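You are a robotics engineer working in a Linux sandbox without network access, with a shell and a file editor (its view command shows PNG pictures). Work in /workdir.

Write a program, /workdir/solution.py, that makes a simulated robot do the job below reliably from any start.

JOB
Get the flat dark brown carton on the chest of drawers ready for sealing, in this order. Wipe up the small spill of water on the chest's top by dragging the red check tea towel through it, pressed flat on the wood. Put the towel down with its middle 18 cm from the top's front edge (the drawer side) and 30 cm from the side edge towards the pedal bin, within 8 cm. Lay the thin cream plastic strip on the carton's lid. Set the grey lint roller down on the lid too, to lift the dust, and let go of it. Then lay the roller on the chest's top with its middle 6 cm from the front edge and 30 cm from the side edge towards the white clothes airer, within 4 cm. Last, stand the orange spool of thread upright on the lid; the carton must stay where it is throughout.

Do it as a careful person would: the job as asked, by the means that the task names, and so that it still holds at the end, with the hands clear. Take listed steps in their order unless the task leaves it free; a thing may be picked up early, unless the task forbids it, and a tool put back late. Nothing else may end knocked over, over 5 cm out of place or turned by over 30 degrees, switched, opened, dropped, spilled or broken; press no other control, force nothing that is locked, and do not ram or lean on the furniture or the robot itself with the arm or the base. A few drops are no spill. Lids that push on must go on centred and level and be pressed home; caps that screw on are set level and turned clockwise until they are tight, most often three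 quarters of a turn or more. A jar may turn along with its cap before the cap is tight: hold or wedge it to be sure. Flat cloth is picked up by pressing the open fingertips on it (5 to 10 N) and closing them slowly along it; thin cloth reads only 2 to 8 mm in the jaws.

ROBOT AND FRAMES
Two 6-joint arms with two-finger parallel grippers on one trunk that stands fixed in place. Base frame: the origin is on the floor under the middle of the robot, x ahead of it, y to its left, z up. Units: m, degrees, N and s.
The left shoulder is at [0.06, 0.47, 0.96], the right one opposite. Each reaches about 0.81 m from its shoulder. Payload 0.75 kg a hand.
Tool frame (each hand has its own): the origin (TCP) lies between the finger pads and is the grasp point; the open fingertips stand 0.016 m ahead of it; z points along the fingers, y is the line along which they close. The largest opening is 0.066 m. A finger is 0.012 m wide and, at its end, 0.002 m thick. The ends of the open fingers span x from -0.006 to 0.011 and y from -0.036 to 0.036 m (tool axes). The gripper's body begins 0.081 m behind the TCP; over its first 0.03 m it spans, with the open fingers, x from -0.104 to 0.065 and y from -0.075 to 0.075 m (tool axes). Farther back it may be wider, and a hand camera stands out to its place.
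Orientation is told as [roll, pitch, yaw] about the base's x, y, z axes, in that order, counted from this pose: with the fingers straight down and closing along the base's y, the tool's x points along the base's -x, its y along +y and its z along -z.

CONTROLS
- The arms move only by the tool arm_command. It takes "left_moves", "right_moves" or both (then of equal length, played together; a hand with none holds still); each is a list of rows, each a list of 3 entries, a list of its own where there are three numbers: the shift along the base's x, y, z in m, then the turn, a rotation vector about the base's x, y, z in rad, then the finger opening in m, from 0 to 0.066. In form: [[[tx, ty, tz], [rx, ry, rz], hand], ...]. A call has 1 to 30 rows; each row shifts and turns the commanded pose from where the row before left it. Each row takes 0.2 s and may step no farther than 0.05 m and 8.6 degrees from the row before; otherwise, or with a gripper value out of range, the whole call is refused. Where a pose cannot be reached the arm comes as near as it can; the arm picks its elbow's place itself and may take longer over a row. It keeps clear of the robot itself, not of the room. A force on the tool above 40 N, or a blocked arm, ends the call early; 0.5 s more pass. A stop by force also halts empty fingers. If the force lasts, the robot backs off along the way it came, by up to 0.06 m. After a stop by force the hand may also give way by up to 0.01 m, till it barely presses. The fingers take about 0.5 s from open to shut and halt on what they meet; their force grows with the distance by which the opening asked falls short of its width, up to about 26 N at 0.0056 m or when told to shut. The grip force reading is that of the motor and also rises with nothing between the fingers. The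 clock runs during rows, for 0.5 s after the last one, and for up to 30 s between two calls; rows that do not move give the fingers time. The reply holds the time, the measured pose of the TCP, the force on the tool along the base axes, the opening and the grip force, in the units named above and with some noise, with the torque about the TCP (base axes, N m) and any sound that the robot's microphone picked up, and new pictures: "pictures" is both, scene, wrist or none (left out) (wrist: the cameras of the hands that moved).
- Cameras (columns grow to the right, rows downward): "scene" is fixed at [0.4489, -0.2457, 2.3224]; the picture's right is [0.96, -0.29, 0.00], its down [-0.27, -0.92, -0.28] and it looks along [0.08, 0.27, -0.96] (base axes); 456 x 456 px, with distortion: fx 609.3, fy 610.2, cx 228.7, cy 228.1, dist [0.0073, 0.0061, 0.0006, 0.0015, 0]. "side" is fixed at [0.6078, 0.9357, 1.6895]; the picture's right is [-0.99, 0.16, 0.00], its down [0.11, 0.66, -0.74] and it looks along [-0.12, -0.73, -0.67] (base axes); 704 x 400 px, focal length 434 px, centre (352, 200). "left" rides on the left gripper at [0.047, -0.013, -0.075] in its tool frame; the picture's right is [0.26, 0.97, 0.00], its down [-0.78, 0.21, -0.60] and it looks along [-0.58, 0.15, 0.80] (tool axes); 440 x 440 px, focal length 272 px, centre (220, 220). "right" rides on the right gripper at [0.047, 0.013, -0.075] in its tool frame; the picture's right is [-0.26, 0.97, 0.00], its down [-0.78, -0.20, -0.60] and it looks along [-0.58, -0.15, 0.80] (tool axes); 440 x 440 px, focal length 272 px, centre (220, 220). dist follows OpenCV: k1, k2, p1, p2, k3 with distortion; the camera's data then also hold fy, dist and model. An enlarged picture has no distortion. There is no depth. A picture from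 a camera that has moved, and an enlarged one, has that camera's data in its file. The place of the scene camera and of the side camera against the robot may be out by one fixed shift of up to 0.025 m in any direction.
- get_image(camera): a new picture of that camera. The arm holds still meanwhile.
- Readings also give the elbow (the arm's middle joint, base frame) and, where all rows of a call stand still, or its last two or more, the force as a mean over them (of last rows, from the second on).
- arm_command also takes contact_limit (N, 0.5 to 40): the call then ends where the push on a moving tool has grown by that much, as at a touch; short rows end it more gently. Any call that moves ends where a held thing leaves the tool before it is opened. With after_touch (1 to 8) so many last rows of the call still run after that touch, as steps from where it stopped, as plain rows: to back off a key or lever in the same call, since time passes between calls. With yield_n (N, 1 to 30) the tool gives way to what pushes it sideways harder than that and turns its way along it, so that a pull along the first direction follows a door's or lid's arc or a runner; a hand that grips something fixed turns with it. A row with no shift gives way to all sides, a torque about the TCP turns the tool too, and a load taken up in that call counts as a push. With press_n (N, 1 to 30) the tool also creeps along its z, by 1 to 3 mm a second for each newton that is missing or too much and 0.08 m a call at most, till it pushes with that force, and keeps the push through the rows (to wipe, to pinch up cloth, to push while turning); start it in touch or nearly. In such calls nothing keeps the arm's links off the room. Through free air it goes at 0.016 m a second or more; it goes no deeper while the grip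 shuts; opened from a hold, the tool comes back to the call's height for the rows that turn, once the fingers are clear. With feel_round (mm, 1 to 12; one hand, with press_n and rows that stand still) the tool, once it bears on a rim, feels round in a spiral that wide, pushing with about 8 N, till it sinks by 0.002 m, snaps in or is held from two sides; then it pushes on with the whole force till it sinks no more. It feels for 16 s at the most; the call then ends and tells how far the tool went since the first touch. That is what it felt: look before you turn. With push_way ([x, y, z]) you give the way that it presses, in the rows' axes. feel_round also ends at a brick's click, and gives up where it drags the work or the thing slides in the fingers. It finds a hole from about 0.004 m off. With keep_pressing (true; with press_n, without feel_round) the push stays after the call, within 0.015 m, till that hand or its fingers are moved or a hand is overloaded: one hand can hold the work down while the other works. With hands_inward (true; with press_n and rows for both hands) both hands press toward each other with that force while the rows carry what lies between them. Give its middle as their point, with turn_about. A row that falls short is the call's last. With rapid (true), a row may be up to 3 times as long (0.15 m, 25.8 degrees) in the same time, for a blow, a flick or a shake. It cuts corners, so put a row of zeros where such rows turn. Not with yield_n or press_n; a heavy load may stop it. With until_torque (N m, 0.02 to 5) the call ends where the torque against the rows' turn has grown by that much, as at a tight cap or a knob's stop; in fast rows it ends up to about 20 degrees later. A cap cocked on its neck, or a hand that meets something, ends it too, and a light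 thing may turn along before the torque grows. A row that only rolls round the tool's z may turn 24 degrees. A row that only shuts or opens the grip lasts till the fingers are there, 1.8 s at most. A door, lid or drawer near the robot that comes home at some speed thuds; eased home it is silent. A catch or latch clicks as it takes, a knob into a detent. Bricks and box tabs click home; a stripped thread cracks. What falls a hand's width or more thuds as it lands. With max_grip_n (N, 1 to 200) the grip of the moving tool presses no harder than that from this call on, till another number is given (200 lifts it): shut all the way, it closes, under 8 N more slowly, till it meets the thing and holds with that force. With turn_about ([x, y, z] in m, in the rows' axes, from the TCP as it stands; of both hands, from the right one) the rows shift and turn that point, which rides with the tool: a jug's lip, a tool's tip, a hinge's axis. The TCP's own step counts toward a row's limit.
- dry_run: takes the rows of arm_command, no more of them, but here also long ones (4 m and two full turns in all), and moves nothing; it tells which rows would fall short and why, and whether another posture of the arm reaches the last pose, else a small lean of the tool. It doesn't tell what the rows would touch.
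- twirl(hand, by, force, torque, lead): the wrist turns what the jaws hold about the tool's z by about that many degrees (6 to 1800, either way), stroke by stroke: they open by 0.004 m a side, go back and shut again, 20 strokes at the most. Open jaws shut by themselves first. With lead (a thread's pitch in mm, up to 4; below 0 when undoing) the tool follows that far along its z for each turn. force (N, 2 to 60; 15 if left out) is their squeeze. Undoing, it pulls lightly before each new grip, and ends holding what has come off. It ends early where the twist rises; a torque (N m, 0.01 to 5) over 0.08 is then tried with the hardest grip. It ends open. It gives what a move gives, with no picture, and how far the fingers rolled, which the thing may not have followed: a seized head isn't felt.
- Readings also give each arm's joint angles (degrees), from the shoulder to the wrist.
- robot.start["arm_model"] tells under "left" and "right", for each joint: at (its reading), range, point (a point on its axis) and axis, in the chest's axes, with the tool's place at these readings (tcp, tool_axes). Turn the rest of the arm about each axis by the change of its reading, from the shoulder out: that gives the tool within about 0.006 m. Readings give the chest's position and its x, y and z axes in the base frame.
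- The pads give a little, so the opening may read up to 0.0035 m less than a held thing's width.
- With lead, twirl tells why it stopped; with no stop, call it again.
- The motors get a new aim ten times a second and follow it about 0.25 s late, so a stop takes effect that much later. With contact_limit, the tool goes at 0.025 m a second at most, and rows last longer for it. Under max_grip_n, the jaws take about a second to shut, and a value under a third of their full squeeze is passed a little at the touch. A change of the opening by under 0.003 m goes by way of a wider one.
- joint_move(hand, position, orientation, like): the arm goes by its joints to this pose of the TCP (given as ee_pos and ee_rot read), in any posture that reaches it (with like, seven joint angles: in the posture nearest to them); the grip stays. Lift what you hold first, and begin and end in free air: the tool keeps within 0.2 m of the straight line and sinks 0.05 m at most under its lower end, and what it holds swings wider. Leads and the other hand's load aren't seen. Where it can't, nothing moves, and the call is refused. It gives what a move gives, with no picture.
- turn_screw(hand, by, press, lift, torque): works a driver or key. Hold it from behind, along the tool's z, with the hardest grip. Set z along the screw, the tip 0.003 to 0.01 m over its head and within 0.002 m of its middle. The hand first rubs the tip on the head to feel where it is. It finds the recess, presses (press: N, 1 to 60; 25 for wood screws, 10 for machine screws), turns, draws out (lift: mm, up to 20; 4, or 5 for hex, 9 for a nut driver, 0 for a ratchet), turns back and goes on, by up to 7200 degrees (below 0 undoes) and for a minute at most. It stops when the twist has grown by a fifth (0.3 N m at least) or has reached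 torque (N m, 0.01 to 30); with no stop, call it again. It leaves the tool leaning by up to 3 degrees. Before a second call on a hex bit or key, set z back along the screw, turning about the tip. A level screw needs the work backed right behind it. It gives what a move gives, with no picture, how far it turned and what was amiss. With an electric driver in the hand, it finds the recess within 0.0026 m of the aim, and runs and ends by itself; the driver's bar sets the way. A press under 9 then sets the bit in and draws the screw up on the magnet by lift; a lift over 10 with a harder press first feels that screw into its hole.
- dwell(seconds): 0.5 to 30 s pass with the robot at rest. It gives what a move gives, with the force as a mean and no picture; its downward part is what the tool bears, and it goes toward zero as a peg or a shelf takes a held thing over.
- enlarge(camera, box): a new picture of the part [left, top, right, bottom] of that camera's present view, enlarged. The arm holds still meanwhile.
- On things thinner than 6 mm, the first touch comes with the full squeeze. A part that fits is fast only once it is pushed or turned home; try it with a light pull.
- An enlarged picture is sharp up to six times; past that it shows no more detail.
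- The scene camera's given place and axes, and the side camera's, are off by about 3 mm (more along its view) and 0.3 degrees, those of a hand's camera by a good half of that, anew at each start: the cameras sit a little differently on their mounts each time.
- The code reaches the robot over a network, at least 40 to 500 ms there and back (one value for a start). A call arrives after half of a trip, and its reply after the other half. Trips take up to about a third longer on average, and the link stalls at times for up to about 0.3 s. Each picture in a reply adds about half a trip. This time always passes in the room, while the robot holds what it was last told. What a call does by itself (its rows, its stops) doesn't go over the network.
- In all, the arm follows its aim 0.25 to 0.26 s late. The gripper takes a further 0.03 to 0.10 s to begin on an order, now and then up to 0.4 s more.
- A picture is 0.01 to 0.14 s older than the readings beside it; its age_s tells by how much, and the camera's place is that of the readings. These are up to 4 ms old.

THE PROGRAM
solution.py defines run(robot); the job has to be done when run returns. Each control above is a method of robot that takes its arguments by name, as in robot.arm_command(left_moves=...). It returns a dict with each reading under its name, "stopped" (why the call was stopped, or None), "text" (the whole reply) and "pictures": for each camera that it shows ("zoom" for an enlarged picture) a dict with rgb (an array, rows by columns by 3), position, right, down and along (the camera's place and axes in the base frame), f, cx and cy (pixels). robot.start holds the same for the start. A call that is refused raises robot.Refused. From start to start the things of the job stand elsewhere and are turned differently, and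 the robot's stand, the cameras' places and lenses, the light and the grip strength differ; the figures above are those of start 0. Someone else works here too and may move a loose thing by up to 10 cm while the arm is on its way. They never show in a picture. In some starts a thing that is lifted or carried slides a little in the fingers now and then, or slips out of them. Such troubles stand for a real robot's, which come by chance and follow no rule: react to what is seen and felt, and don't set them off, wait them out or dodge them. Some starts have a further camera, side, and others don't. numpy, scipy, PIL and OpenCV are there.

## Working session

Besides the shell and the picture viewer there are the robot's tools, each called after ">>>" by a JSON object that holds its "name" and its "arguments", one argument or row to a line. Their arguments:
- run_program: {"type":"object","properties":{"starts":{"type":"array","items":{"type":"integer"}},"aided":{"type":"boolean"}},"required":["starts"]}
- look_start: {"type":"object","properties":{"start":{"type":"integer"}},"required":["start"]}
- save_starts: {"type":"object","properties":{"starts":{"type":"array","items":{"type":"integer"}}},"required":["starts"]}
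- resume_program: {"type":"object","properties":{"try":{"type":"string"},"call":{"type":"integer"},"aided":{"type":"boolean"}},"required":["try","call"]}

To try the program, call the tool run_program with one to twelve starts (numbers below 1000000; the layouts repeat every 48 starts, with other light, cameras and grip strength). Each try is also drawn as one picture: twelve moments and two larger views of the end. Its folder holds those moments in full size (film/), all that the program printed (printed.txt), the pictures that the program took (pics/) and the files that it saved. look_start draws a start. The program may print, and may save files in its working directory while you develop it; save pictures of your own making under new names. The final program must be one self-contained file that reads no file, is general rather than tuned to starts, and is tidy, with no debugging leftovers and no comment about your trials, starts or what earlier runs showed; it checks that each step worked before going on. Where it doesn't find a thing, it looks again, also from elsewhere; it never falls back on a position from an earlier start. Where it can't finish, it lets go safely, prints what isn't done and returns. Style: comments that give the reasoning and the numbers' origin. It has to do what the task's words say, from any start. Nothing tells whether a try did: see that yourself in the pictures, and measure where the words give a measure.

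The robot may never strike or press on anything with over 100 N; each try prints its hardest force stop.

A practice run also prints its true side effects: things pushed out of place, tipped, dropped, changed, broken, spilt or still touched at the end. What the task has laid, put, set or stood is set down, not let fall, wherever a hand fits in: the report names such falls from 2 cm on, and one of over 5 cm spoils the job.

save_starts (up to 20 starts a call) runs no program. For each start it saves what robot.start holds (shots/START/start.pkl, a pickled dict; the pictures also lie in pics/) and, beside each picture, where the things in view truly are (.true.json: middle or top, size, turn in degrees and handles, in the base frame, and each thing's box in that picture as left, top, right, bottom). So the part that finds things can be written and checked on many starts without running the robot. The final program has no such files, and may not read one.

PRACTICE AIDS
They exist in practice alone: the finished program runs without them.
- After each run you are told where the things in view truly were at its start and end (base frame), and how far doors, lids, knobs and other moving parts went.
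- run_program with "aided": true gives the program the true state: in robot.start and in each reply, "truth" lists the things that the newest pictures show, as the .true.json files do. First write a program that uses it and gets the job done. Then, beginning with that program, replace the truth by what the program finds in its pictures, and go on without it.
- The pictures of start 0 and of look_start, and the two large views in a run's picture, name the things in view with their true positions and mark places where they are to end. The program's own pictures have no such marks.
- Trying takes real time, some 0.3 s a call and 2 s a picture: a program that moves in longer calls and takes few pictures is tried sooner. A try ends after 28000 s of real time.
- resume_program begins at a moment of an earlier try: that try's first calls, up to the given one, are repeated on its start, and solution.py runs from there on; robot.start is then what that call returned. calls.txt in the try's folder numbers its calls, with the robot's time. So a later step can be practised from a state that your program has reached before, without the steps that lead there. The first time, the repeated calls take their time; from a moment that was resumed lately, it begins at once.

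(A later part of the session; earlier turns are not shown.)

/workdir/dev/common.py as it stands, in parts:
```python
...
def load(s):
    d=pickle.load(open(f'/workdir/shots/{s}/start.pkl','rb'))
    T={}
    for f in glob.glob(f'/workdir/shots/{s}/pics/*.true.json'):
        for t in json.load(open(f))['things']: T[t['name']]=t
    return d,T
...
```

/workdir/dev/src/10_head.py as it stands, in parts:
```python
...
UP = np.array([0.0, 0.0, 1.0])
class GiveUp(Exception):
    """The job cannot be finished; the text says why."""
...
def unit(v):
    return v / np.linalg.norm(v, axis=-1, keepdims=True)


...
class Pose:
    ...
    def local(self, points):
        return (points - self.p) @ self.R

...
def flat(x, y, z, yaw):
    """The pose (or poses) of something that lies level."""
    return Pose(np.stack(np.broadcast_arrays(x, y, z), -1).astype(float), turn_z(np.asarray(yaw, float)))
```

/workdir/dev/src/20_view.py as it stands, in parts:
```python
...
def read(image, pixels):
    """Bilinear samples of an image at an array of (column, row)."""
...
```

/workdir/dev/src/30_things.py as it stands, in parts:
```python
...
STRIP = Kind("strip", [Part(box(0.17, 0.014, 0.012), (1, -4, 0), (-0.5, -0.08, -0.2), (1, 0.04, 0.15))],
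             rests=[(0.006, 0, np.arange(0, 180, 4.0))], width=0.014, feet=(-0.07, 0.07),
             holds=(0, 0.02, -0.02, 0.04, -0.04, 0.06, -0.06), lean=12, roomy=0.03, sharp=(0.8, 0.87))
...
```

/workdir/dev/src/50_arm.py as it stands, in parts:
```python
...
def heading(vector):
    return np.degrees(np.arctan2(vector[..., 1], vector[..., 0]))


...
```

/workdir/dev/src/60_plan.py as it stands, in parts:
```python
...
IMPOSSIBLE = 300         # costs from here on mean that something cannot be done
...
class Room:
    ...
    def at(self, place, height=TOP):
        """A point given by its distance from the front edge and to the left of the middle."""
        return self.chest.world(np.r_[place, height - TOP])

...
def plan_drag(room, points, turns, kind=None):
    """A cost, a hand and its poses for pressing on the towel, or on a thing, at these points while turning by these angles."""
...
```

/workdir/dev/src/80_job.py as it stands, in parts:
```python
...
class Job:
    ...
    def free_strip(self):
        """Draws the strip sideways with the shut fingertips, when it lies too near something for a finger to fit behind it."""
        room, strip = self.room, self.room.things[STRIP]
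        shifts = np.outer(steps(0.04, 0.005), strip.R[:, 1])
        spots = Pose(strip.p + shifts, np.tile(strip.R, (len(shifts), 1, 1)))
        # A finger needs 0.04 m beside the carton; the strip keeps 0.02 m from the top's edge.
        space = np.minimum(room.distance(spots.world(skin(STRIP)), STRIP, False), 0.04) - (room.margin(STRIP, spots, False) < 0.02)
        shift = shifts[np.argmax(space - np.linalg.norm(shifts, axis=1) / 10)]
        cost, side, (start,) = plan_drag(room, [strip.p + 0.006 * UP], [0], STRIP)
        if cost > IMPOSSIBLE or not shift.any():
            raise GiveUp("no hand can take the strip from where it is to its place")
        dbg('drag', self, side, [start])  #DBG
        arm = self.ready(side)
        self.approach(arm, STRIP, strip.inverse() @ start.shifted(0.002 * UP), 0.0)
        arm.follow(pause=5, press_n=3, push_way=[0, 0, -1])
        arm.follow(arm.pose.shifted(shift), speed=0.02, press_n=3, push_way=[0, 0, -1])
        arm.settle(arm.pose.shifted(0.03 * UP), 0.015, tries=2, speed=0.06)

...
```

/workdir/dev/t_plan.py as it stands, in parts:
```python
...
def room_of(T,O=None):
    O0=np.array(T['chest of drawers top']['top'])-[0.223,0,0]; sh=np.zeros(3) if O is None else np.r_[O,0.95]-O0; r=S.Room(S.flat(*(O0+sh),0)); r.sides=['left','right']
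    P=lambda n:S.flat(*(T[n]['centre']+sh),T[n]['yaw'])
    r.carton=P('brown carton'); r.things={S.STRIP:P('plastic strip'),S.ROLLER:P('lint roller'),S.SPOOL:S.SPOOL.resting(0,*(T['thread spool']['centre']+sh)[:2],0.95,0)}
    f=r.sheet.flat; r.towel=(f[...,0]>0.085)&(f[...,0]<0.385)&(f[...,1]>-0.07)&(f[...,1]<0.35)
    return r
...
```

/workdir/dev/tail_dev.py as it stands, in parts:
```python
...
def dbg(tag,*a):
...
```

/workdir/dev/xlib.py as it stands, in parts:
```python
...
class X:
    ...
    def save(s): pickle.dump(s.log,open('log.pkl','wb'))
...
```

```bash
cd /workdir/dev; cat src/60_plan.py; cat build.py; cat tail_dev.py; cat x_cal.py; cat lg.sh
```

```text
# ------------------------------------------------------------------ planning
HOVER = 0.09             # the last look is taken from here: the open fingers are then still above the lid
CARRY = 0.04             # a carried thing clears the lid, and the strip on it, by more than the arm's sag
IMPOSSIBLE = 300         # costs from here on mean that something cannot be done


def box_distance(points, boxes):
    """From each set of points (the last axis but one) to the nearest of some boxes, each a pose and a size."""
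    columns = np.ascontiguousarray(points.reshape(-1, 3).T, np.float32)
    least = np.inf
    for pose, size in boxes:
        out = np.abs(np.float32(pose.R.T) @ columns - np.float32(pose.p @ pose.R)[:, None]) - np.float32(size)[:, None] / 2
        least = np.minimum(least, np.sum(np.maximum(out, 0) ** 2, 0))
    return np.sqrt(least.reshape(points.shape[:-1]).min(-1))


def cramp(distance, roomy=0.02):
    """The cost of coming this near to something. The hands are placed to about 0.003 m."""
    return 8 * ramp(distance, roomy, 0.003) ** 2 + 12 * ramp(distance, 0.008, 0.003) + 1000 * (distance < 0.003)


def boxes_of(kind, pose):
    """A box round each part of a thing."""
    ends = [(part.corners.min(0), part.corners.max(0)) for part in kind.parts]
    return [(pose.shifted(pose.R @ (low + high) / 2), high - low) for low, high in ends]


def skin(kind):
    """Points along the long edges of a thing's boxes."""
    ends = [(part.corners.min(0), part.corners.max(0)) for part in kind.parts]
    return np.vstack([grid(np.linspace(low[0], high[0], 7), (low[1], high[1]), (low[2], high[2])) for low, high in ends])


@dataclass
class Spots:
    """Poses that a thing could be put in, and the cost of each."""
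    poses: Pose
    cost: np.ndarray
    on_lid: bool

    def plus(self, cost):
        possible = self.cost + cost < IMPOSSIBLE
        return Spots(self.poses[possible], (self.cost + cost)[possible], self.on_lid)

    def off(self, point):
        return np.linalg.norm((self.poses.p - point)[:, :2], axis=1)

    def on_either_end(self):
        flipped = self.poses.R * (-1, 1, -1)
        return Spots(Pose(np.tile(self.poses.p, (2, 1)), np.vstack([self.poses.R, flipped])), np.tile(self.cost, 2), self.on_lid)


class Room:
    """What is known of the chest and the things on it."""

    def __init__(self, chest):
        self.chest = chest
        self.sheet = Sheet(chest, (0, -CHEST[1] / 2), (CHEST[0], CHEST[1] / 2), 0.002)
        self.top = chest.shifted(chest.R[:, 0] * CHEST[0] / 2)
        self.carton = self.towel = None
        self.things = {}
        self.sides = []          # of the arms that are calibrated

    def supposing(self, kind, pose):
        """The room as it would be with a thing at another pose, or gone."""
        room = copy(self)
        room.things = {each: at for each, at in {**self.things, kind: pose}.items() if at is not None}
        return room

    def at(self, place, height=TOP):
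        """A point given by its distance from the front edge and to the left of the middle."""
        return self.chest.world(np.r_[place, height - TOP])

    def on_lid(self, pose):
        return pose.p[..., 2] > LID

    def inside(self, points, lid):
        """How far inside the lid's edges, or the top's, the points are."""
        frame, size = (self.carton, CARTON[:2]) if lid else (self.top, CHEST)
        return (size / 2 - np.abs(frame.local(points)[..., :2])).min(-1)

    def margin(self, kind, poses, lid):
        return self.inside(poses.world(np.outer(kind.feet, (1, 0, 0))), lid).min(-1)

    def obstacles(self, but, lid):
        """Boxes for all that stands up from the top (or from the lid), apart from one thing."""
        wall = self.top.shifted(self.top.R[:, 0] * (CHEST[0] / 2 + 0.5)), (1, 3, 3)
        airer = self.top.shifted(-self.top.R[:, 1] * (CHEST[1] / 2 + 0.65)), (CHEST[0], 1, 3)   # it stands over 0.15 m off
        things = [b for kind, pose in self.things.items() if kind is not but for b in boxes_of(kind, pose)]
        return [wall, airer] + things + ([] if lid else [(self.carton, CARTON)])

    def distance(self, points, but, lid):
        return box_distance(points, self.obstacles(but, lid))

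    def hand_cost(self, hands, gap, but, lid):
        """For the room that the hand has at these poses. The fingers may come down to the surface, the rest may not."""
        below = [(self.carton, CARTON), (self.top.shifted(-UP / 2), np.r_[CHEST, 1])]
        room = box_distance(hands.world(BODY), below + self.obstacles(but, True))
        return np.maximum(cramp(room - 0.004), cramp(self.distance(hands.world(fingers(gap)), but, lid)))

    def spots(self, kind, frame, along, across, turn, lid):
        """The poses in which the thing has support and room, on a grid of places and yaws."""
        x, y, yaw = grid(along, across, np.arange(0, 360, turn)).T
        x, y, _ = frame.world(np.c_[x, y, 0 * x]).T
        poses = kind.resting(0, x, y, LID if lid else TOP, yaw + frame.yaw)
        margin = self.margin(kind, poses, lid)
        return Spots(poses, 6 * ramp(margin, kind.roomy, 0.018) ** 2 + 1000 * (margin < 0.02), lid).plus(
            cramp(self.distance(poses.world(skin(kind)), kind, lid), 0.025))

    def lid_spots(self, kind):
        spots = self.spots(kind, self.carton, steps(0.15, 0.015), steps(0.075, 0.015), 15, True)
        return spots.plus(6 * spots.off(self.carton.p))

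    def goal_spots(self):
        """For the roller: near the goal, with its head on bare wood. Half of the tolerance is left for errors."""
        spots = self.spots(ROLLER, self.chest, *(g + steps(0.02, 0.005) for g in ROLLER_GOAL), 10, False)
        off = spots.off(self.at(ROLLER_GOAL))
        bare = ndimage.distance_transform_edt(~self.towel) * self.sheet.cell
        bare = self.sheet.sample(bare, spots.poses.world(np.outer(np.linspace(0.005, 0.105, 5), (1, 0, 0)))).min(1)
        return spots.plus(3 * (off / 0.02) ** 2 + 1000 * (off > 0.021) + 25 * ramp(bare, 0.025, 0) ** 2)

    def relay_spots(self, kind):
        """Places on the top where a thing can wait for a new grasp. The roller's goal is not among them."""
        spots = self.spots(kind, self.chest, np.arange(0.03, 0.2, 0.02), steps(0.3, 0.02), 15, False)
        return spots.plus(1000 * (spots.off(self.at(ROLLER_GOAL)) < ROLLER_WITHIN + 0.012))


@dataclass
class Plan:
    side: str
    grip: Pose        # of the hand in the thing's axes
    gap: float        # of the open jaws
    height: float     # at which the thing's underside is carried
    target: Pose
    cost: float


def lifted(side, hands, things, kind, height):
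    """The hands raised until the undersides of the things that they hold are at that height.

    An arm that is far out also draws in, so that lifting does not stretch it further.
    """
    rise = height - things.world(skin(kind))[..., 2].min(-1)
    wrist = hands.p - HAND * hands.R[..., 2] - SHOULDER[side]
    out, reach = np.linalg.norm(wrist[..., :2], axis=-1), np.maximum(np.linalg.norm(wrist, axis=-1), 0.55)
    pull = np.maximum(out - np.sqrt(np.maximum(reach ** 2 - (wrist[..., 2] + rise) ** 2, 0)), 0)
    return hands.shifted(rise[..., None] * UP - pull[..., None] * unit(wrist * (1, 1, 0)))


def carrying_height(*on_lid):
    """No higher than the ends of the way call for, so that a thing that slips does not fall far."""
    return (LID if any(on_lid) else TOP) + CARRY


def grips(room, kind, thing, coarse=False):
    """The ways to close across a thing that rests like this: the hand in the thing's axes, its opening, a cost."""
    upright = abs(thing.R[2, 0]) > 0.7
    yaws = np.arange(0, 360, 15) if upright else thing.yaw + np.array([0, 180])
    leans = [0] if upright else kind.lean * steps(1, 1 if coarse else 1 / 3)
    gaps = np.minimum(kind.width + np.array([0.04, 0.028, 0.02, 0.014]), OPEN)
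    tilts = np.arange(-50, 71, 10 if coarse or upright else 5)
    holds = np.unique([min(kind.holds), max(kind.holds)]) if coarse else kind.holds
    yaw, tilt, lean, hold, gap = grid(yaws, tilts, leans, holds, np.unique(gaps)).T
    hands = Pose(thing.world(np.outer(hold, (1, 0, 0))), tool_axes(yaw, tilt, lean))
    # On a low thing the fingertips reach the surface before the thing is level with the grasp point.
    # One that starts beyond an edge stays higher still, or it could catch on that edge as it closes.
    floor, roof = np.percentile(thing.world(skin(kind))[:, 2], (0, 100))
    tips = hands.world(fingers(gap))
    least = floor + np.where(room.inside(tips, room.on_lid(thing)) < 0.004, 0.005, 0.002)
    hands = raised(hands, hands.p[:, 2] + (least - tips[..., 2]).max(-1))
    # Shut on the thing, both fingertips should be below its middle.
    higher = hands.world(fingers(kind.width))[..., 2].reshape(len(gap), 5, -1).min(-1).max(-1)
    own = box_distance(hands.world(BODY), boxes_of(kind, thing))
    cost = ((tilt / 35) ** 2 + 2 * (lean / kind.lean) ** 2 + ((hold - kind.holds[0]) / 0.04) ** 2
            + 2.5 * ((gaps[0] - gap) / 0.026) ** 2 + cramp(own - 0.004) + 5 * ramp((higher - floor) / (roof - floor), 0.35, 0.8) ** 2)
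    return thing.inverse() @ hands[cost < IMPOSSIBLE], gap[cost < IMPOSSIBLE], cost[cost < IMPOSSIBLE]


def holding_cost(room, kind, side, things, grip, gap, height):
    """For coming down to things with a grip, or setting them down: the worst posture and the least room."""
    hands = things @ grip
    stations = (hands.shifted(0.02 * UP), 1), (lifted(side, hands, things, kind, height), 0.8), (raised(hands, TRAVEL), 0.4)
    cost = np.max([Posture(side, station).cost() * weight for station, weight in stations], 0)
    able = cost < IMPOSSIBLE
    if able.any():
        hands, gap, lid = hands[able], np.broadcast_to(gap, able.shape)[able], np.all(room.on_lid(things))
        ways = 0 * UP, 0.025 * UP, 0.03 * away(hands), 0.06 * away(hands)
        cost[able] += np.max([room.hand_cost(hands.shifted(way), gap, kind, lid) for way in ways], 0)
    return cost


def carrying_cost(room, kind, side, grip, ends, height):
    """For the postures and the room on the way up from one end, across and down to the other, and for coming and going."""
    low = [(end @ grip).shifted(0.025 * UP) for end in ends]
    high = [lifted(side, end @ grip, end, kind, height) for end in ends]
    legs = [glide(side, a, b, count) for a, b, count in ((high[0], low[0], 5), (*high, 24), (high[1], low[1], 5))]
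    near = min(room.distance(np.hstack([(way @ grip.inverse()).world(skin(kind)), way.world(BODY)]), kind, False).min()
               for way, _ in legs)
    empty = max(glide(side, parking(side), raised(end @ grip, TRAVEL), 24)[1] for end in ends)
    return 0.6 * legs[1][1] + cramp(near) / 2 + 10 * (empty > IMPOSSIBLE)


def with_sequel(room, kind, spots, later, otherwise):
    """The spots, each with the added cost of the best move from there to one of the later spots.

    Where there is no such move, `otherwise` is added.
    """
    grip, gap, cost = grips(room, kind, kind.resting(0, *room.top.p, 0), coarse=True)
    height = carrying_height(spots.on_lid, later.on_lid)
    onward = np.full(len(spots.cost), float(otherwise))
    for side in room.sides if len(later.cost) else ():
        ends = holding_cost(room, kind, side, later.poses[:, None], grip, gap, height) + later.cost[:, None]
        end = ends.min(0) + cost
        best = np.argsort(end)[:min(60, np.sum(end < IMPOSSIBLE))]
        if len(best) and len(onward):
            starts = holding_cost(room, kind, side, spots.poses[:, None], grip[best], gap[best], height)
            onward = np.minimum(onward, np.min(starts + end[best], 1))
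    return spots.plus(onward)


def plan_move(room, kind, spots):
    """The cheapest way for one hand to take the thing to one of the spots; None if there is none."""
    # A spool that has fallen over may be stood on either end.
    spots = spots.on_either_end() if kind is SPOOL else spots
    thing, targets = room.things[kind], spots.poses
    height = carrying_height(room.on_lid(thing), spots.on_lid)
    all_grips, all_gaps, grip_cost = grips(room, kind, thing)
    best = None
    for side in room.sides if len(spots.cost) else ():
        pick = grip_cost + holding_cost(room, kind, side, thing, all_grips, all_gaps, height)
        able = np.argsort(pick)[:min(1000, np.sum(pick < IMPOSSIBLE))]
        if not len(able):
            continue
        grip, gap, pick = all_grips[able], all_gaps[able], pick[able]
        # All pairs of grip and spot are first ranked by the reach alone, which is quick.
        reach = np.linalg.norm(targets.world(grip.p - HAND * grip.R[..., 2]) + 0.02 * UP - SHOULDER[side], axis=-1)
        too_flat = targets.R[:, 2] @ grip.R[..., 2].T > -0.3
        rough = spots.cost[:, None] + pick + 8 * ramp(reach, 0.5, 0.596) ** 3 + 1000 * ((reach > 0.596) | too_flat)
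        t, g = np.unravel_index(np.argsort(rough, axis=None)[:min(6000, np.sum(rough < IMPOSSIBLE))], rough.shape)
        cost = spots.cost[t] + pick[g] + holding_cost(room, kind, side, targets[t], grip[g], gap[g], height)
        # The way between them is slow to work out: only the best 50 get it, or as many as it takes to find one.
        for rank, k in enumerate(np.argsort(cost)[:min(1000, np.sum(cost < IMPOSSIBLE))]):
            if best and (rank > 50 or cost[k] > best.cost):
                break
            total = cost[k] + carrying_cost(room, kind, side, grip[g[k]], (thing, targets[t[k]]), height)
            if total < (best.cost if best else IMPOSSIBLE):
                best = Plan(side, grip[g[k]], gap[g[k]], height, targets[t[k]], total)
    return best


def plan_route(room, kind, spots, easy=22):
    """The moves that take the thing to one of the spots: one, or two with a new grasp between them, or none.

    A single move is good enough if its own cost is below `easy`.
    """
    direct = plan_move(room, kind, spots)
    if direct is None or direct.cost > spots.cost.min() + easy:
        relays = with_sequel(room, kind, room.relay_spots(kind), spots, IMPOSSIBLE)
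        for _ in range(4):
            first = plan_move(room, kind, relays)
            # The second grasp has its own risk, which is taken as a cost of 6.
            if first is None or direct is not None and first.cost + 6 > direct.cost:
                break
            second = plan_move(room.supposing(kind, first.target), kind, spots)
            if second is not None:
                return [first, second]
            alike = (relays.off(first.target.p) < 0.05) & (relays.poses.R[:, :, 0] @ first.target.R[:, 0] > 0.9)
            relays = relays.plus(1000 * alike)
    return [] if direct is None else [direct]


def roller_spots(room):
    """On the lid, preferably where one grasp can take the roller on to its goal."""
    return with_sequel(room, ROLLER, room.lid_spots(ROLLER), room.goal_spots(), 40)


def strip_spots(room):
    """On the lid, but off the part of it that the roller will need."""
    spots, room = room.lid_spots(STRIP), room.supposing(STRIP, None)
    later = roller_spots(room)
    route = plan_route(room, ROLLER, later) if ROLLER in room.things else []
    roller = route[-1].target if route else later.poses[np.argmin(later.cost)]
    near = box_distance(spots.poses.world(skin(STRIP)), boxes_of(ROLLER, roller))
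    return spots.plus(np.minimum(2 * cramp(near, 0.035), 30))


def spool_spots(room):
    return room.lid_spots(SPOOL)


def plan_drag(room, points, turns, kind=None):
    """A cost, a hand and its poses for pressing on the towel, or on a thing, at these points while turning by these angles."""
    ways = []
    yaws, tilts = np.arange(0, 360, 10), np.arange(0, 60, 5)
    for side in room.sides:
        costs, stations = [], []
        for point, turn in zip(points, turns):
            yaw, tilt = grid(yaws + turn, tilts).T
            axes = tool_axes(yaw, tilt)
            hands = Pose(point - axes @ (FINGER[1] * (1, 0, 1)), axes)       # the fingertips' lower edge is at the point
            cost = (np.maximum(Posture(side, hands).cost(), 0.4 * Posture(side, raised(hands, TRAVEL)).cost()) + (tilt / 35) ** 2
                    + room.hand_cost(hands, 0.0 if stations or kind else OPEN, kind, False)).reshape(len(yaws), -1)
            costs.append(cost.min(1))
            stations.append(hands[np.arange(len(yaws)) * len(tilts) + cost.argmin(1)])
        cost = np.max(costs, 0) + np.mean(costs, 0)
        ways.append((cost.min(), side, [station[cost.argmin()] for station in stations]))
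    return min(ways, key=lambda way: way[0])


def plan_look(side, point, turn=0, liked=0):
    """A pose above everything from which the hand's camera sees the point, as near and steeply as the arm allows.

    The camera looks 37 degrees further ahead than the fingers point, and sees as far to either side.
    `turn` and the `liked` tilt vary the posture.
    """
    x, y, z, tilt = grid(np.arange(0.2, 0.6, 0.02), steps(0.8, 0.02), (TRAVEL, TRAVEL + 0.04), liked + np.arange(0, 35, 5)).T
    sight = point - np.c_[x, y, z + 0.075]
    slant = np.degrees(np.arctan2(np.linalg.norm(sight[:, :2], axis=1), -sight[:, 2]))
    out = heading(np.c_[x, y] - SHOULDER[side][:2])
    hands = Pose(np.c_[x, y, z], tool_axes(heading(sight) + turn, tilt))
    aside = (heading(sight) - out + 180) % 360 - 180
    cost = (Posture(side, hands).cost() + ((slant - 22 - tilt) / 12) ** 2 + (slant / 25) ** 2 + ((tilt - liked) / 25) ** 2
            + (aside / 90) ** 2 + 1000 * (x > point[0]))
    return hands[np.argmin(cost)]

"""Concatenates src/ into a program. build.py dev|final [out]"""
import sys,glob,re
def text(dev):
    t=''.join(open(f).read() for f in sorted(glob.glob('/workdir/dev/src/*.py')))
    if not dev: t=''.join(l for l in t.splitlines(True) if '#DBG' not in l)
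    return t
def module():
    import types; m=types.ModuleType('S'); sys.modules['S']=m; m.dbg=lambda *a,**k:None; exec(compile(text(True),'S','exec'),m.__dict__); open('/workdir/dev/S','w').write(text(True)); return m
if __name__=='__main__':
    dev=sys.argv[1]!='final'; t=text(dev); a=sys.argv[2:]+[None]*3
    if dev: t+=f'\nSKIP,UPTO={a[0] or 0},{a[1] or 6}\n'+open('/workdir/dev/tail_dev.py').read()+(open('/workdir/dev/'+a[2]).read() if a[2] else '')
    open('/workdir/solution.py','w').write(t)
# ---- development only
import pickle, time, traceback
class Rec:
    log=[]; T={}; n=0; t0=time.time(); clock=0
    def __init__(s,r): s.r=r; s.start=r.start; s.Refused=r.Refused; s.note('start',{},r.start)
    def note(s,name,kw,r):
        for t in r.get('truth',[]): Rec.T[t['name']]=t
        Rec.clock=r.get('clock',Rec.clock)
        if r.get('pictures'): Rec.log.append((name,Rec.n,dict(Rec.T),r)); Rec.last=r['pictures']
    def __getattr__(s,name):
        def f(**kw):
            r=getattr(s.r,name)(**kw); Rec.n+=1; s.note(name,kw,r); return r
        return f
NAMES={'strip':'plastic strip','roller':'lint roller','spool':'thread spool','carton':'brown carton'}
ST={}
def say(*a):
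    with open('log.txt','a') as f: print(f'{Rec.n:3d} {Rec.clock:5.1f}',*a,file=f)
def mm(v): return '['+' '.join(f'{x*1000:.0f}' for x in v)+']'
def tshift():
    c=Rec.T.get('chest of drawers top'); return ST['room'].chest.p-(np.array(c['top'])-[0.223,0,0]) if c else None
def terr(kind,pose):
    t=Rec.T.get(NAMES[kind.name])
    if t is None or pose is None or 'room' not in ST or tshift() is None: return ''
    a=(pose.yaw-t['yaw']+90)%180-90
    return f"err{mm(pose.p-tshift()-t['centre'])}"+(f' {a:.0f}deg' if kind is not SPOOL else '')+f" tilt{t['tilt']}"
def tuv(name):
    t=Rec.T.get(name); c=Rec.T.get('chest of drawers top')
    return '' if not t or not c else mm(np.array(t['centre'])-np.array(c['top'])+[0.223,0,0])+f"y{t.get('yaw','')} t{t.get('tilt','')}"
def inhand(arm):
    k=ST.get('kind')
    if k is None or tshift() is None or NAMES[k.name] not in Rec.T: return ''
    t=Rec.T[NAMES[k.name]]; d=arm.pose.local(np.array(t['centre'])+tshift())
    c=Rec.T.get('brown carton'); cm=np.linalg.norm(np.array(c['centre'])-ST.setdefault('c0',np.array(c['centre']))) if c else 0
    return (f"IN{mm(d)}t{t['tilt']}y{t['yaw']:.0f}" if np.linalg.norm(d)<0.15 else '')+(f' CARTON{cm*1000:.0f}' if cm>0.0015 else '')
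def dbg(tag,*a):
    if tag=='move':
        arm,goal,n,opt=a; r=arm.reply; h=arm.side
        e='' if goal is None else f"e{mm(arm.pose.p-goal.p)} {Rotation.from_matrix(arm.pose.R@goal.R.T).magnitude()*57.3:.1f}d"
        say('    mv',h[0],n,mm(ST['room'].chest.local(arm.pose.p)) if 'room' in ST else '',e,'F',np.round(r[h+'_wrist_force']).astype(int).tolist(),'g',r[h+'_finger_gap'],f'r{Posture(h,arm.reading).reach:.3f}',opt.get('press_n',''),opt.get('contact_limit',''),inhand(arm),('STOP '+r['stopped']) if r['stopped'] else '')
    elif tag=='find':
        e,k,p,s,sh=a; ST['room']=e.room; say('  find',k.name,f'{s:.2f}/{sh:.2f}',terr(k,p))
    elif tag=='survey':
        e=a[0]; ST['room']=e.room; say('survey towel',mm(e.towel_middle()),'true',tuv('red check tea towel'),'carton',terr(BOX,e.room.carton),tuv('brown carton'),*[f'| {k} {tuv(NAMES[k])}' for k in('strip','roller','spool')],f'real{time.time()-Rec.t0:.0f}')
        Rec.log.append(('survey',Rec.n,dict(Rec.T),dict(chest=(e.room.chest.p,e.room.chest.R),move=e.move.p,white=e.white)))
    elif tag=='sight': arm,x,m=a; say('  sight',arm.side,np.degrees(x[:3]).round(1),mm(x[3:]),f'{m:.2f}'); Rec.log.append(('sight',Rec.n,dict(Rec.T),dict(side=arm.side,errors=arm.errors,reply=arm.reply,shift=tshift())))
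    elif tag=='calibrated': say('  cal',(a[0].errors*[1,.6,.6,3,2,2.5,15,15,4]).round(1).tolist(),'shift',mm(tshift()) if tshift() is not None else '')
    elif tag=='plan':
        j,k,p,d=a; ST['kind']=k; r=j.room; h=r.things[k]@p.grip; g=p.target@p.grip
        say('plan',k.name,p.side,'' if d else 'RELAY',f"c{p.cost:.0f} g{p.gap*1000:.0f} x{p.grip.p[0]*1000:.0f} t{np.degrees(np.arccos(min(-h.R[2,2],1))):.0f} l{abs(np.degrees(np.arcsin(h.R[2,1]))):.0f} r{Posture(p.side,h).reach:.2f}/{Posture(p.side,g).reach:.2f} >{mm(r.chest.local(p.target.p))} y{p.target.yaw:.0f}")
    elif tag=='hover':
        j,arm,k,old,new,d=a; s,b,dd=ST['close']; new=new or old; say('  hover',k.name,f'{d*1000:.0f}',f'{s:.2f}',f'({b-s:+.2f}@{dd*1000:.0f})' if b>s+0.03 else '','moved',mm(new.p-old.p),terr(k,new))
        Rec.log.append(('hover',Rec.n,dict(Rec.T),dict(kind=k.name,side=arm.side,errors=arm.errors,reply=dict(arm.reply,pictures=Rec.last),old=(old.p,old.R),shift=tshift(),dist=d)))
    elif tag in('at','down'): j,arm,k,h=a; say(' ',tag,'off(tool)',mm(h.local(arm.pose.p)),tuv(NAMES[k.name]))
    elif tag=='closed': j,arm,k=a; say('  closed',arm.gap,tuv(NAMES[k.name]))
    elif tag=='steps': return a[0][SKIP:UPTO]
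    elif tag=='station':
        j,arm=a
        if TRACE: j.eyes.overview(); say('  station',tuv('red check tea towel'),'roller',tuv('lint roller'),'strip',tuv('plastic strip'))
    elif tag=='over':
        j,arm,l=a; arm.look(); say('  over',inhand(arm),'held',mm(l.held.p))
        Rec.log.append(('over',Rec.n,dict(Rec.T),dict(kind=l.kind.name,side=arm.side,errors=arm.errors,reply=dict(arm.reply,pictures=Rec.last),held=(l.held.p,l.held.R),shift=tshift())))
    elif tag=='close': ST['close']=a
    elif tag=='pinch': say('  pinch',a[0].gap)
    elif tag=='lost': say('  LOST',a[0].reply['stopped'])
    elif tag=='drag': j,side,st=a; say('drag',side,*[f"{mm(j.room.chest.local(s.p)[:2])}y{heading(s.R[:,1])-90:.0f}t{np.degrees(np.arccos(min(-s.R[2,2],1))):.0f}r{Posture(side,s).reach:.2f}" for s in st])
    else: say(tag,*a)
TRACE=UPTO<=2
_run=run
def run(robot):
    try: _run(Rec(robot))
    except Exception: say(traceback.format_exc()); print(traceback.format_exc()[-600:])
    finally: pickle.dump(Rec.log,open('log.pkl','wb')); say(f'end real{time.time()-Rec.t0:.0f} cpu{time.process_time():.0f}')

def _cal(s,arm):
    s.normal,s.total=np.eye(15),np.array([0.7501, 0.1075, -0.748, 0.0315, 0.2541, 0.095, 0.8621, -0.9826, 0.1134, 0.2653, -1.242, 0.3064, -0.0927, -0.9493, 0.0706])
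    for a in s.arms.values(): a.errors=s.total[ERRORS[a.side]]; a.white=s.white
    return True
Eyes.calibrate=_cal
#!/bin/bash
# brief log of a run
grep -v -e "   mv " -e "  sight" -e " done " /workdir/runs/$1/log.txt | sed -e 's/survey towel.*| strip/sv strip/' -e 's/ real[0-9]*$//' | awk '$3=="find"{next} {print}' | cut -c1-${2:-170}
```

```bash
cd /workdir/dev; python - <<'E'
p='src/80_job.py'; t=open(p).read()
t=t.replace("""        cost, side, (start,) = plan_drag(room, [strip.p + 0.006 * UP], [0], STRIP)
        if cost > IMPOSSIBLE or not shift.any():
""","""        # The tips are aimed at the strip's far edge: if they miss it, they hook it from behind.
        far_edge = strip.p + 0.006 * UP - 0.004 * np.sign(shift @ strip.R[:, 1]) * strip.R[:, 1]
        cost, side, (start,) = plan_drag(room, [far_edge], [0], STRIP)
        if cost > IMPOSSIBLE or not shift.any():
""")
open(p,'w').write(t)
E
python build.py dev 2 3 x_cal.py; tail -5 ../runs/019_start20/calls.txt; sed -n 100,108p ../runs/019_start20/calls.txt | cut -c1-200
```

```text
109 187.7 s enlarge
110 189.4 s enlarge
111 190.7 s enlarge
112 192.3 s enlarge
113 193.7 s enlarge
100 173.3 s arm_command
101 175.8 s arm_command
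102 177.1 s arm_command
103 178.4 s arm_command
104 180.5 s arm_command
105 184.0 s arm_command
106 184.2 s get_image
107 185.5 s enlarge
108 187.0 s enlarge
```

>>> {"name": "resume_program", "arguments": {
  "try": "019_start20",
  "call": 105,
  "aided": true
}}

```text
start 20: the program ran to its end; ended at 262 s after 32 calls; force stops 0; side effects: none; picture: runs/020_start20/film.png
truly, at the start (base frame, m): red check tea towel middle [0.582, 0.352, 0.951]; chest of drawers top top [0.523, 0.25, 0.95], turned -90.0 degrees; plastic strip middle [0.325, 0.01, 0.956], turned 90.0 degrees; brown carton middle [0.55, -0.01, 0.987], turned 180.0 degrees; lint roller middle [0.357, 0.446, 0.976], turned -89.0 degrees; thread spool middle [0.318, -0.117, 0.971], turned -119.0 degrees; top chest drawer middle [0.456, 0.25, 0.81], slid to 0.0 (shut 0.0, open 0.343)
truly, at the end (base frame, m): red check tea towel middle [0.516, 0.359, 0.955]; chest of drawers top top [0.523, 0.25, 0.95], turned -90.0 degrees; plastic strip middle [0.362, 0.016, 0.956], turned 92.0 degrees; brown carton middle [0.552, -0.013, 0.987], turned -179.0 degrees; lint roller middle [0.357, 0.446, 0.976], turned -90.0 degrees; thread spool middle [0.318, -0.117, 0.971], turned -119.0 degrees
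truly, parts that move: top chest drawer slides from 0 (shut) to 343 (open) mm: 0 at the start, 0 to 0 on the way, 0 at the end; second chest drawer slides from 0 (shut) to 343 (open) mm: 0 at the start, 0 to 0 on the way, 0 at the end
Stopped: no hand can take the strip from where it is to its place. Not done: lay the strip on the lid.
```

```bash
cd /workdir/dev; cat ../runs/020_start20/log.txt | cut -c1-220
```

```text
  1 184.7     mv l 1  e[-2 2 4] 0.5d F [0, -2, 9] g 0.0661 r0.483    
  2 185.6     mv r 1  e[2 -3 1] 0.8d F [3, 13, 11] g 0.0659 r0.482    
  4 185.6   find roller 0.00/0.96 err[1 -0 -1] 0deg tilt0
  5 185.6   find spool 0.00/0.91 err[-1 2 0] tilt0
  6 185.6   find strip 0.00/0.61 err[-1 1 0] -1deg tilt0
  7 185.6   find strip 0.00/0.61 err[-0 1 0] -0deg tilt0
  8 185.6   find strip 0.00/0.61 err[-0 1 0] -0deg tilt0
  9 185.6   find strip 0.00/0.52 err[71 496 0] -20deg tilt0
  9 185.6 survey towel [231 132] true [216 109 5]y t carton err[-2 -0 0] -1deg tilt0 [252 -263 37]y-179.0 t0 | strip [62 -234 6]y92.0 t0 | roller [57 196 26]y-90.0 t0 | spool [18 -367 21]y-119.0 t0 real141
 11 185.6   find roller 0.00/0.96 err[1 -0 -1] 0deg tilt0
 12 185.6   find spool 0.00/0.88 err[-1 2 0] tilt0
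 13 185.6   find strip 0.00/0.61 err[-0 2 0] -1deg tilt0
 14 185.6   find strip 0.00/0.61 err[-1 1 0] -0deg tilt0
 15 185.6   find strip 0.00/0.63 err[-1 2 0] -0deg tilt0
 16 185.6   find strip 0.00/0.51 err[237 503 0] 56deg tilt0
 16 185.6 survey towel [230 131] true [216 109 5]y t carton err[-1 -0 0] -1deg tilt0 [252 -263 37]y-179.0 t0 | strip [62 -234 6]y92.0 t0 | roller [57 196 26]y-90.0 t0 | spool [18 -367 21]y-119.0 t0 real168
 18 185.6   find roller 0.00/0.96 err[1 -0 -1] 0deg tilt0
 19 185.6   find spool 0.00/0.89 err[-1 2 0] tilt0
 20 185.6   find strip 0.00/0.61 err[-0 2 0] -1deg tilt0
 21 185.6   find strip 0.00/0.61 err[-1 2 0] -0deg tilt0
 22 185.6   find strip 0.00/0.60 err[-1 2 0] -0deg tilt0
 23 185.6   find strip 0.00/0.50 err[72 500 0] -19deg tilt0
 23 185.6 survey towel [232 132] true [216 109 5]y t carton err[-1 -0 0] -1deg tilt0 [252 -263 37]y-179.0 t0 | strip [62 -234 6]y92.0 t0 | roller [57 196 26]y-90.0 t0 | spool [18 -367 21]y-119.0 t0 real194
 24 219.1     mv r 5 [-26 -402 178] e[-6 -9 1] 1.0d F [-10, -13, -10] g 0.0659 r0.519    
 25 219.1   find strip 0.00/0.64 err[99 203 0] 75deg tilt0
 26 221.7     mv r 5 [-193 -435 200] e[7 8 -0] 1.2d F [3, 14, 10] g 0.0659 r0.487    
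 27 223.7     mv l 6 [-4 -32 171] e[-2 1 -6] 1.1d F [-11, 12, -10] g 0.0661 r0.500    
 28 223.7   find strip 0.00/0.54 err[3 11 0] -0deg tilt0
 29 226.4     mv l 6 [-194 -70 198] e[7 -7 -2] 0.6d F [2, -14, 9] g 0.0661 r0.484    
 30 228.8     mv r 8 [96 -417 176] e[-5 -5 -1] 1.0d F [-13, -11, -12] g 0.0659 r0.524    
 31 228.8   find strip 0.00/0.88 err[2 10 0] 0deg tilt0
 32 261.6     mv r 9 [-194 -436 202] e[5 7 2] 0.5d F [3, 14, 10] g 0.0659 r0.488    
 32 261.6 end real321 cpu104
```

View /workdir/runs/020_start20/film.png

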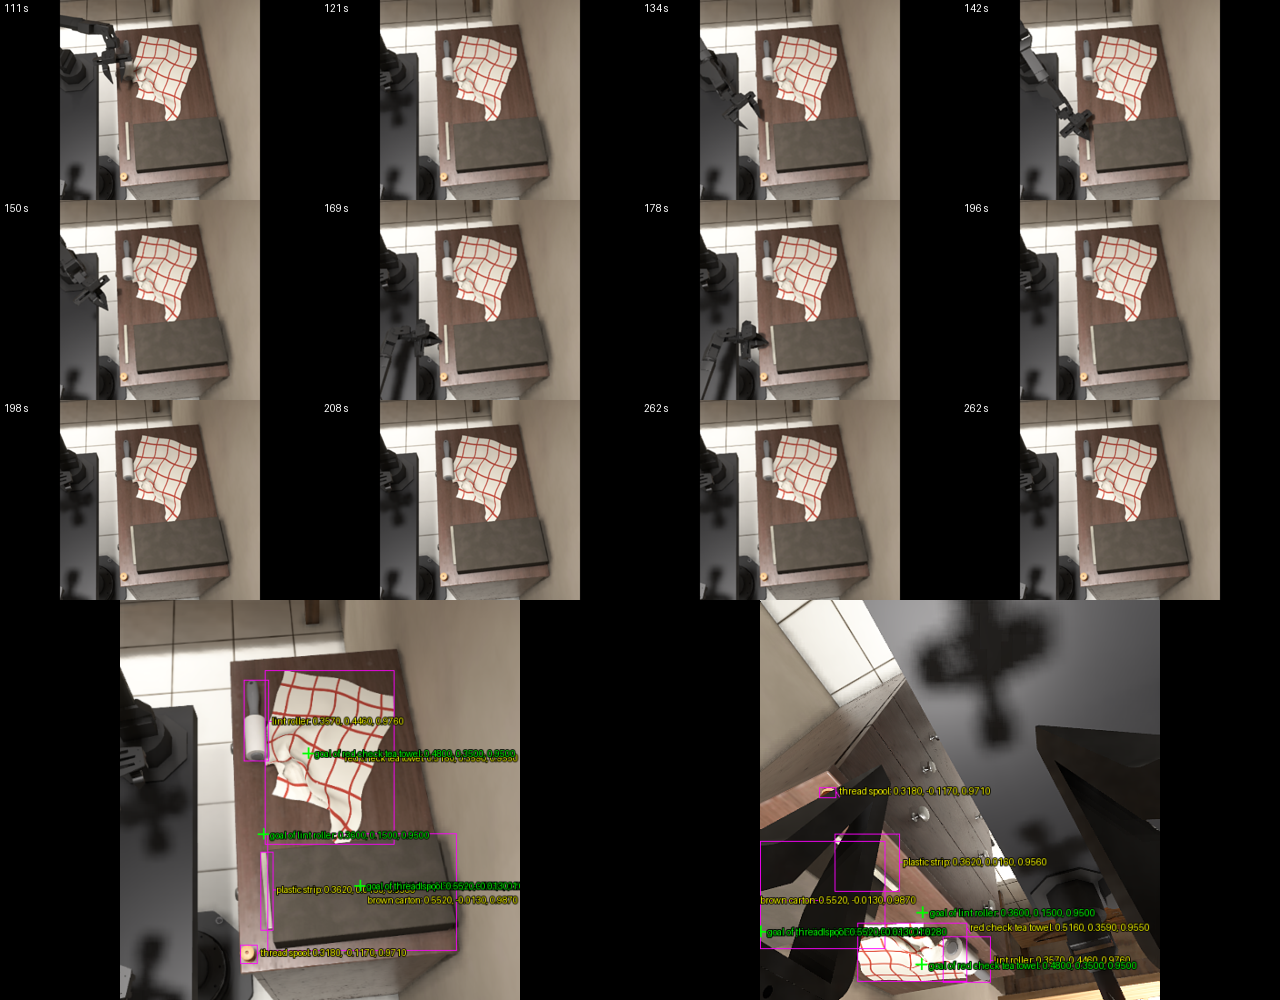

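```bash
cd /workdir/dev; sed -n 1,60p t_plan.py; cat t_dbg.py
```

```text
from common import *; import build,time,sys; S=build.module()
def room_of(T,O=None):
    O0=np.array(T['chest of drawers top']['top'])-[0.223,0,0]; sh=np.zeros(3) if O is None else np.r_[O,0.95]-O0; r=S.Room(S.flat(*(O0+sh),0)); r.sides=['left','right']
    P=lambda n:S.flat(*(T[n]['centre']+sh),T[n]['yaw'])
    r.carton=P('brown carton'); r.things={S.STRIP:P('plastic strip'),S.ROLLER:P('lint roller'),S.SPOOL:S.SPOOL.resting(0,*(T['thread spool']['centre']+sh)[:2],0.95,0)}
    f=r.sheet.flat; r.towel=(f[...,0]>0.085)&(f[...,0]<0.385)&(f[...,1]>-0.07)&(f[...,1]<0.35)
    return r
def say(r,k,p):
    h=r.things[k]@p.grip; g=p.target@p.grip; z=h.R[:,2]; t=r.chest.local(p.target.p)
    return f"{k.name[:3]} {p.side[0]} c{p.cost:.0f} g{p.gap*1000:.0f} x{p.grip.p[0]*1000:.0f} t{np.degrees(np.arccos(-z[2]))*np.sign(-h.R[2,0]+1e-9):.0f} l{abs(np.degrees(np.arcsin(h.R[2,1]))):.0f} r{S.Posture(p.side,h).reach*100:.0f}/{S.Posture(p.side,g).reach*100:.0f}"+(f" >{t[0]*100:.0f},{t[1]*100:.0f},{p.target.yaw:.0f}" if VERB else '')
VERB=False
def simulate(r,skip=2):
    o=[]
    class E: room=r
    j=S.Job.__new__(S.Job); j.eyes=E; j.ready=lambda s:None; j.relayed=None
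    def pick(arm,k,p): o.append(say(r,k,p)); j.k=k
    def down(t): r.things[j.k]=t
    j.pick,j.set_down=pick,down
    try:
        for st in j.steps()[skip:]:
            for n in range(4):
                if st.attempt(): break
                o[-1]='RELAY '+o[-1]
    except S.GiveUp as e: o.append('FAIL '+str(e))
    return o
if __name__=='__main__':
  for a in (range(36) if len(sys.argv)<2 else sys.argv[1:]):
    a=str(a).split(','); s=int(a[0]); d,T=load(s); t=time.time(); r=room_of(T,list(map(float,a[1:])) or None)
    print(s,' '.join(f'{x:.2f}' for x in r.chest.p[:2]),' | '.join(simulate(r)),f'{time.time()-t:.0f}s',flush=True)
from t_plan import *
def put(r,k,u,v,z,yaw): r.things[k]=S.flat(*r.at((u/1000,v/1000),0.95+z/1000),yaw)
for s in(20,17,3):
  for u in(52,60):
    d,T=load(s); r=room_of(T); put(r,S.STRIP,u,-253,6,90)
    top=r.things[S.STRIP].p+0.006*S.UP
    c,side,st=S.plan_drag(r,[top,top+[-0.03,0,0]],[0,0],S.STRIP); print(s,u,round(c),side,[(r.chest.local(h.p).round(3),round(S.heading(h.R[:,1])-90),round(np.degrees(np.arccos(-h.R[2,2])))) for h in st])
```

```bash
cd /workdir/dev; python - <<'E'
p='src/80_job.py'; t=open(p).read()
a=t.index("        # The tips are aimed at the strip's far edge"); b=t.index("        dbg('drag', self, side, [start])")
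t=t[:a]+"""        # The tips go as near its far edge as there is room: if they miss it there, they hook it from behind.
        for beyond in (0.004, 0, -0.004) if shift.any() else ():
            cost, side, (start,) = plan_drag(room, [strip.p + 0.006 * UP - beyond * unit(shift)], [0], STRIP)
            if cost < IMPOSSIBLE:
                break
        else:
            raise GiveUp("no hand can take the strip from where it is to its place")
"""+t[b:]
open(p,'w').write(t)
E
cat > t_dbg.py <<'E'
from t_plan import *
def put(r,k,u,v,z,yaw): r.things[k]=S.flat(*r.at((u/1000,v/1000),0.95+z/1000),yaw)
for s in(20,17,3):
  d,T=load(s); r=room_of(T); f=r.chest.local(r.carton.p)[0]-0.18
  for gap in(0,3,6,11):
    put(r,S.STRIP,f*1000-7-gap,-253,6,90)
    o=[]
    for b in (0.004,0,-0.004):
      top=r.things[S.STRIP].p+0.006*S.UP+[b,0,0]
      c,side,st=S.plan_drag(r,[top],[0],S.STRIP); h=st[0]; o.append((round(c),side[0],round(S.heading(h.R[:,1])-90),round(np.degrees(np.arccos(-h.R[2,2])))))
    print(s,gap,o)
E
python t_dbg.py
```

```text
20 0 [(2041, 'r', 60, 25), (2041, 'r', 60, 25), (39, 'l', -50, 50)]
20 3 [(2041, 'r', 60, 25), (45, 'l', -50, 50), (20, 'l', -50, 50)]
20 6 [(2041, 'r', 60, 25), (26, 'l', -50, 50), (11, 'l', -40, 40)]
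20 11 [(20, 'l', -50, 50), (10, 'l', -40, 40), (6, 'l', -30, 35)]
17 0 [(2041, 'r', 40, 25), (2041, 'r', 40, 25), (36, 'l', -50, 55)]
17 3 [(2041, 'r', 40, 25), (43, 'l', -50, 55), (17, 'l', -50, 55)]
17 6 [(49, 'l', -50, 55), (23, 'l', -50, 55), (12, 'r', 40, 40)]
17 11 [(17, 'l', -50, 55), (10, 'r', 30, 35), (5, 'r', 30, 35)]
3 0 [(2040, 'r', -10, 0), (2040, 'r', -10, 0), (35, 'r', -50, 55)]
3 3 [(2040, 'r', -10, 0), (42, 'r', 50, 55), (17, 'r', -50, 55)]
3 6 [(48, 'r', 50, 55), (23, 'r', -50, 55), (12, 'r', -40, 40)]
3 11 [(17, 'r', -50, 55), (10, 'r', -30, 35), (5, 'r', 0, 25)]
```

```bash
cd /workdir/dev; python - <<'E'
p='src/80_job.py'; t=open(p).read()
a=t.index("        # The tips go as near its far edge"); b=t.index("        dbg('drag', self, side, [start])")
t=t[:a]+"""        # The tips go as near its far edge as there is room: if they miss it there, they hook it from behind.
        way = np.sign(shift @ strip.R[:, 1]) * strip.R[:, 1]
        for beyond in (0.004, 0, -0.004):
            cost, side, (start,) = plan_drag(room, [strip.p + 0.006 * UP - beyond * way], [0], STRIP)
            if cost < 30:
                break
        if cost > IMPOSSIBLE or not shift.any():
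            raise GiveUp("no hand can take the strip from where it is to its place")
"""+t[b:]
open(p,'w').write(t)
E
python build.py dev 2 3 x_cal.py
```

```text
(no output)
```

>>> {"name": "resume_program", "arguments": {
  "try": "019_start20",
  "call": 105,
  "aided": true
}}

```text
start 20: the program ran to its end; ended at 242 s after 37 calls; force stops 0; side effects: none; picture: runs/021_start20/film.png
truly, at the start (base frame, m): red check tea towel middle [0.582, 0.352, 0.951]; chest of drawers top top [0.523, 0.25, 0.95], turned -90.0 degrees; plastic strip middle [0.325, 0.01, 0.956], turned 90.0 degrees; brown carton middle [0.55, -0.01, 0.987], turned 180.0 degrees; lint roller middle [0.357, 0.446, 0.976], turned -89.0 degrees; thread spool middle [0.318, -0.117, 0.971], turned -119.0 degrees; top chest drawer middle [0.456, 0.25, 0.81], slid to 0.0 (shut 0.0, open 0.343)
truly, at the end (base frame, m): red check tea towel middle [0.516, 0.359, 0.955]; chest of drawers top top [0.523, 0.25, 0.95], turned -90.0 degrees; plastic strip middle [0.362, 0.016, 0.956], turned 92.0 degrees; brown carton middle [0.552, -0.013, 0.987], turned -179.0 degrees; lint roller middle [0.357, 0.446, 0.976], turned -90.0 degrees; thread spool middle [0.318, -0.117, 0.971], turned -119.0 degrees
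truly, parts that move: top chest drawer slides from 0 (shut) to 343 (open) mm: 0 at the start, 0 to 0 on the way, 0 at the end
Stopped: the strip is not to be seen. Not done: lay the strip on the lid.
```

```bash
cd /workdir/dev; grep -v " find " ../runs/021_start20/log.txt | cut -c1-200 | tail -n +9
```

```text
 29 227.3     mv l 6 [-195 -70 198] e[7 -7 -2] 0.5d F [2, -14, 8] g 0.0661 r0.483    
 30 229.7     mv r 8 [94 -417 175] e[-5 -5 -2] 0.9d F [-13, -11, -10] g 0.0659 r0.524    
 32 233.1     mv r 9 [-194 -436 203] e[6 8 3] 0.8d F [4, 12, 9] g 0.0659 r0.488    
 33 235.9     mv l 10 [-25 211 180] e[-1 4 3] 0.6d F [10, 0, 11] g 0.0661 r0.429    
 35 239.0     mv l 8 [94 13 176] e[-3 5 -1] 0.5d F [-13, 10, -12] g 0.0661 r0.523    
 37 242.2     mv l 9 [-200 -73 198] e[2 -9 -2] 0.5d F [2, -14, 9] g 0.0661 r0.485    
 37 242.2 end real136 cpu31
```

```bash
cd /workdir/dev; cat ../runs/021_start20/log.txt | cut -c1-200 | tail -n 22; ls ../runs/021_start20/pics | tail -12
```

```text
 18 185.6   find roller 0.00/0.95 err[-0 -0 -1] 0deg tilt0
 19 185.6   find spool 0.00/0.91 err[-2 2 0] tilt0
 20 185.6   find strip 0.00/0.61 err[-2 2 0] -1deg tilt0
 21 185.6   find strip 0.00/0.62 err[-2 2 0] -0deg tilt0
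 22 185.6   find strip 0.00/0.61 err[-2 2 0] -0deg tilt0
 23 185.6   find strip 0.00/0.53 err[70 496 0] -19deg tilt0
 23 185.6 survey towel [230 131] true [216 109 5]y t carton err[-2 0 0] -1deg tilt0 [252 -263 37]y-179.0 t0 | strip [62 -234 6]y92.0 t0 | roller [57 196 26]y-90.0 t0 | spool [18 -367 21]y-119.0 t0 rea
 24 220.2     mv r 5 [-27 -402 179] e[-6 -9 2] 0.9d F [-10, -13, -10] g 0.0659 r0.519    
 25 220.2   find strip 0.00/0.66 err[99 207 0] 68deg tilt0
 26 222.8     mv r 5 [-194 -435 199] e[7 9 -1] 1.0d F [3, 14, 9] g 0.0659 r0.486    
 27 224.8     mv l 6 [-5 -32 171] e[-2 1 -6] 1.1d F [-11, 12, -10] g 0.0661 r0.500    
 28 224.8   find strip 0.00/0.51 err[0 17 0] -1deg tilt0
 29 227.3     mv l 6 [-195 -70 198] e[7 -7 -2] 0.5d F [2, -14, 8] g 0.0661 r0.483    
 30 229.7     mv r 8 [94 -417 175] e[-5 -5 -2] 0.9d F [-13, -11, -10] g 0.0659 r0.524    
 31 229.7   find strip 0.00/0.84 err[2 10 0] -0deg tilt0
 32 233.1     mv r 9 [-194 -436 203] e[6 8 3] 0.8d F [4, 12, 9] g 0.0659 r0.488    
 33 235.9     mv l 10 [-25 211 180] e[-1 4 3] 0.6d F [10, 0, 11] g 0.0661 r0.429    
 34 235.9   find strip 0.00/0.69 err[261 486 0] 61deg tilt0
 35 239.0     mv l 8 [94 13 176] e[-3 5 -1] 0.5d F [-13, 10, -12] g 0.0661 r0.523    
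 36 239.0   find strip 0.00/0.51 err[111 210 0] 54deg tilt0
 37 242.2     mv l 9 [-200 -73 198] e[2 -9 -2] 0.5d F [2, -14, 9] g 0.0661 r0.485    
 37 242.2 end real136 cpu31
156_zoom.json
156_zoom.png
158_right.json
158_right.png
162_left.json
162_left.png
165_right.json
165_right.png
169_left.json
169_left.png
171_left.json
171_left.png
```

```bash
cd /workdir/runs/021_start20/pics; python - <<'E'
from PIL import Image
import glob
fs=sorted(glob.glob('*.png'))[-8:]
print(fs)
fs=[f for f in fs if f[:3] in('154','155','158','162','165')][-4:]
W=Image.new('RGB',(1200,1200))
for i,f in enumerate(fs): W.paste(Image.open(f).convert('RGB').resize((600,600)),(i%2*600,i//2*600))
W.save('/workdir/v/t.png')
E
```

```text
['154_zoom.png', '155_zoom.png', '156_zoom.png', '158_right.png', '162_left.png', '165_right.png', '169_left.png', '171_left.png']
```

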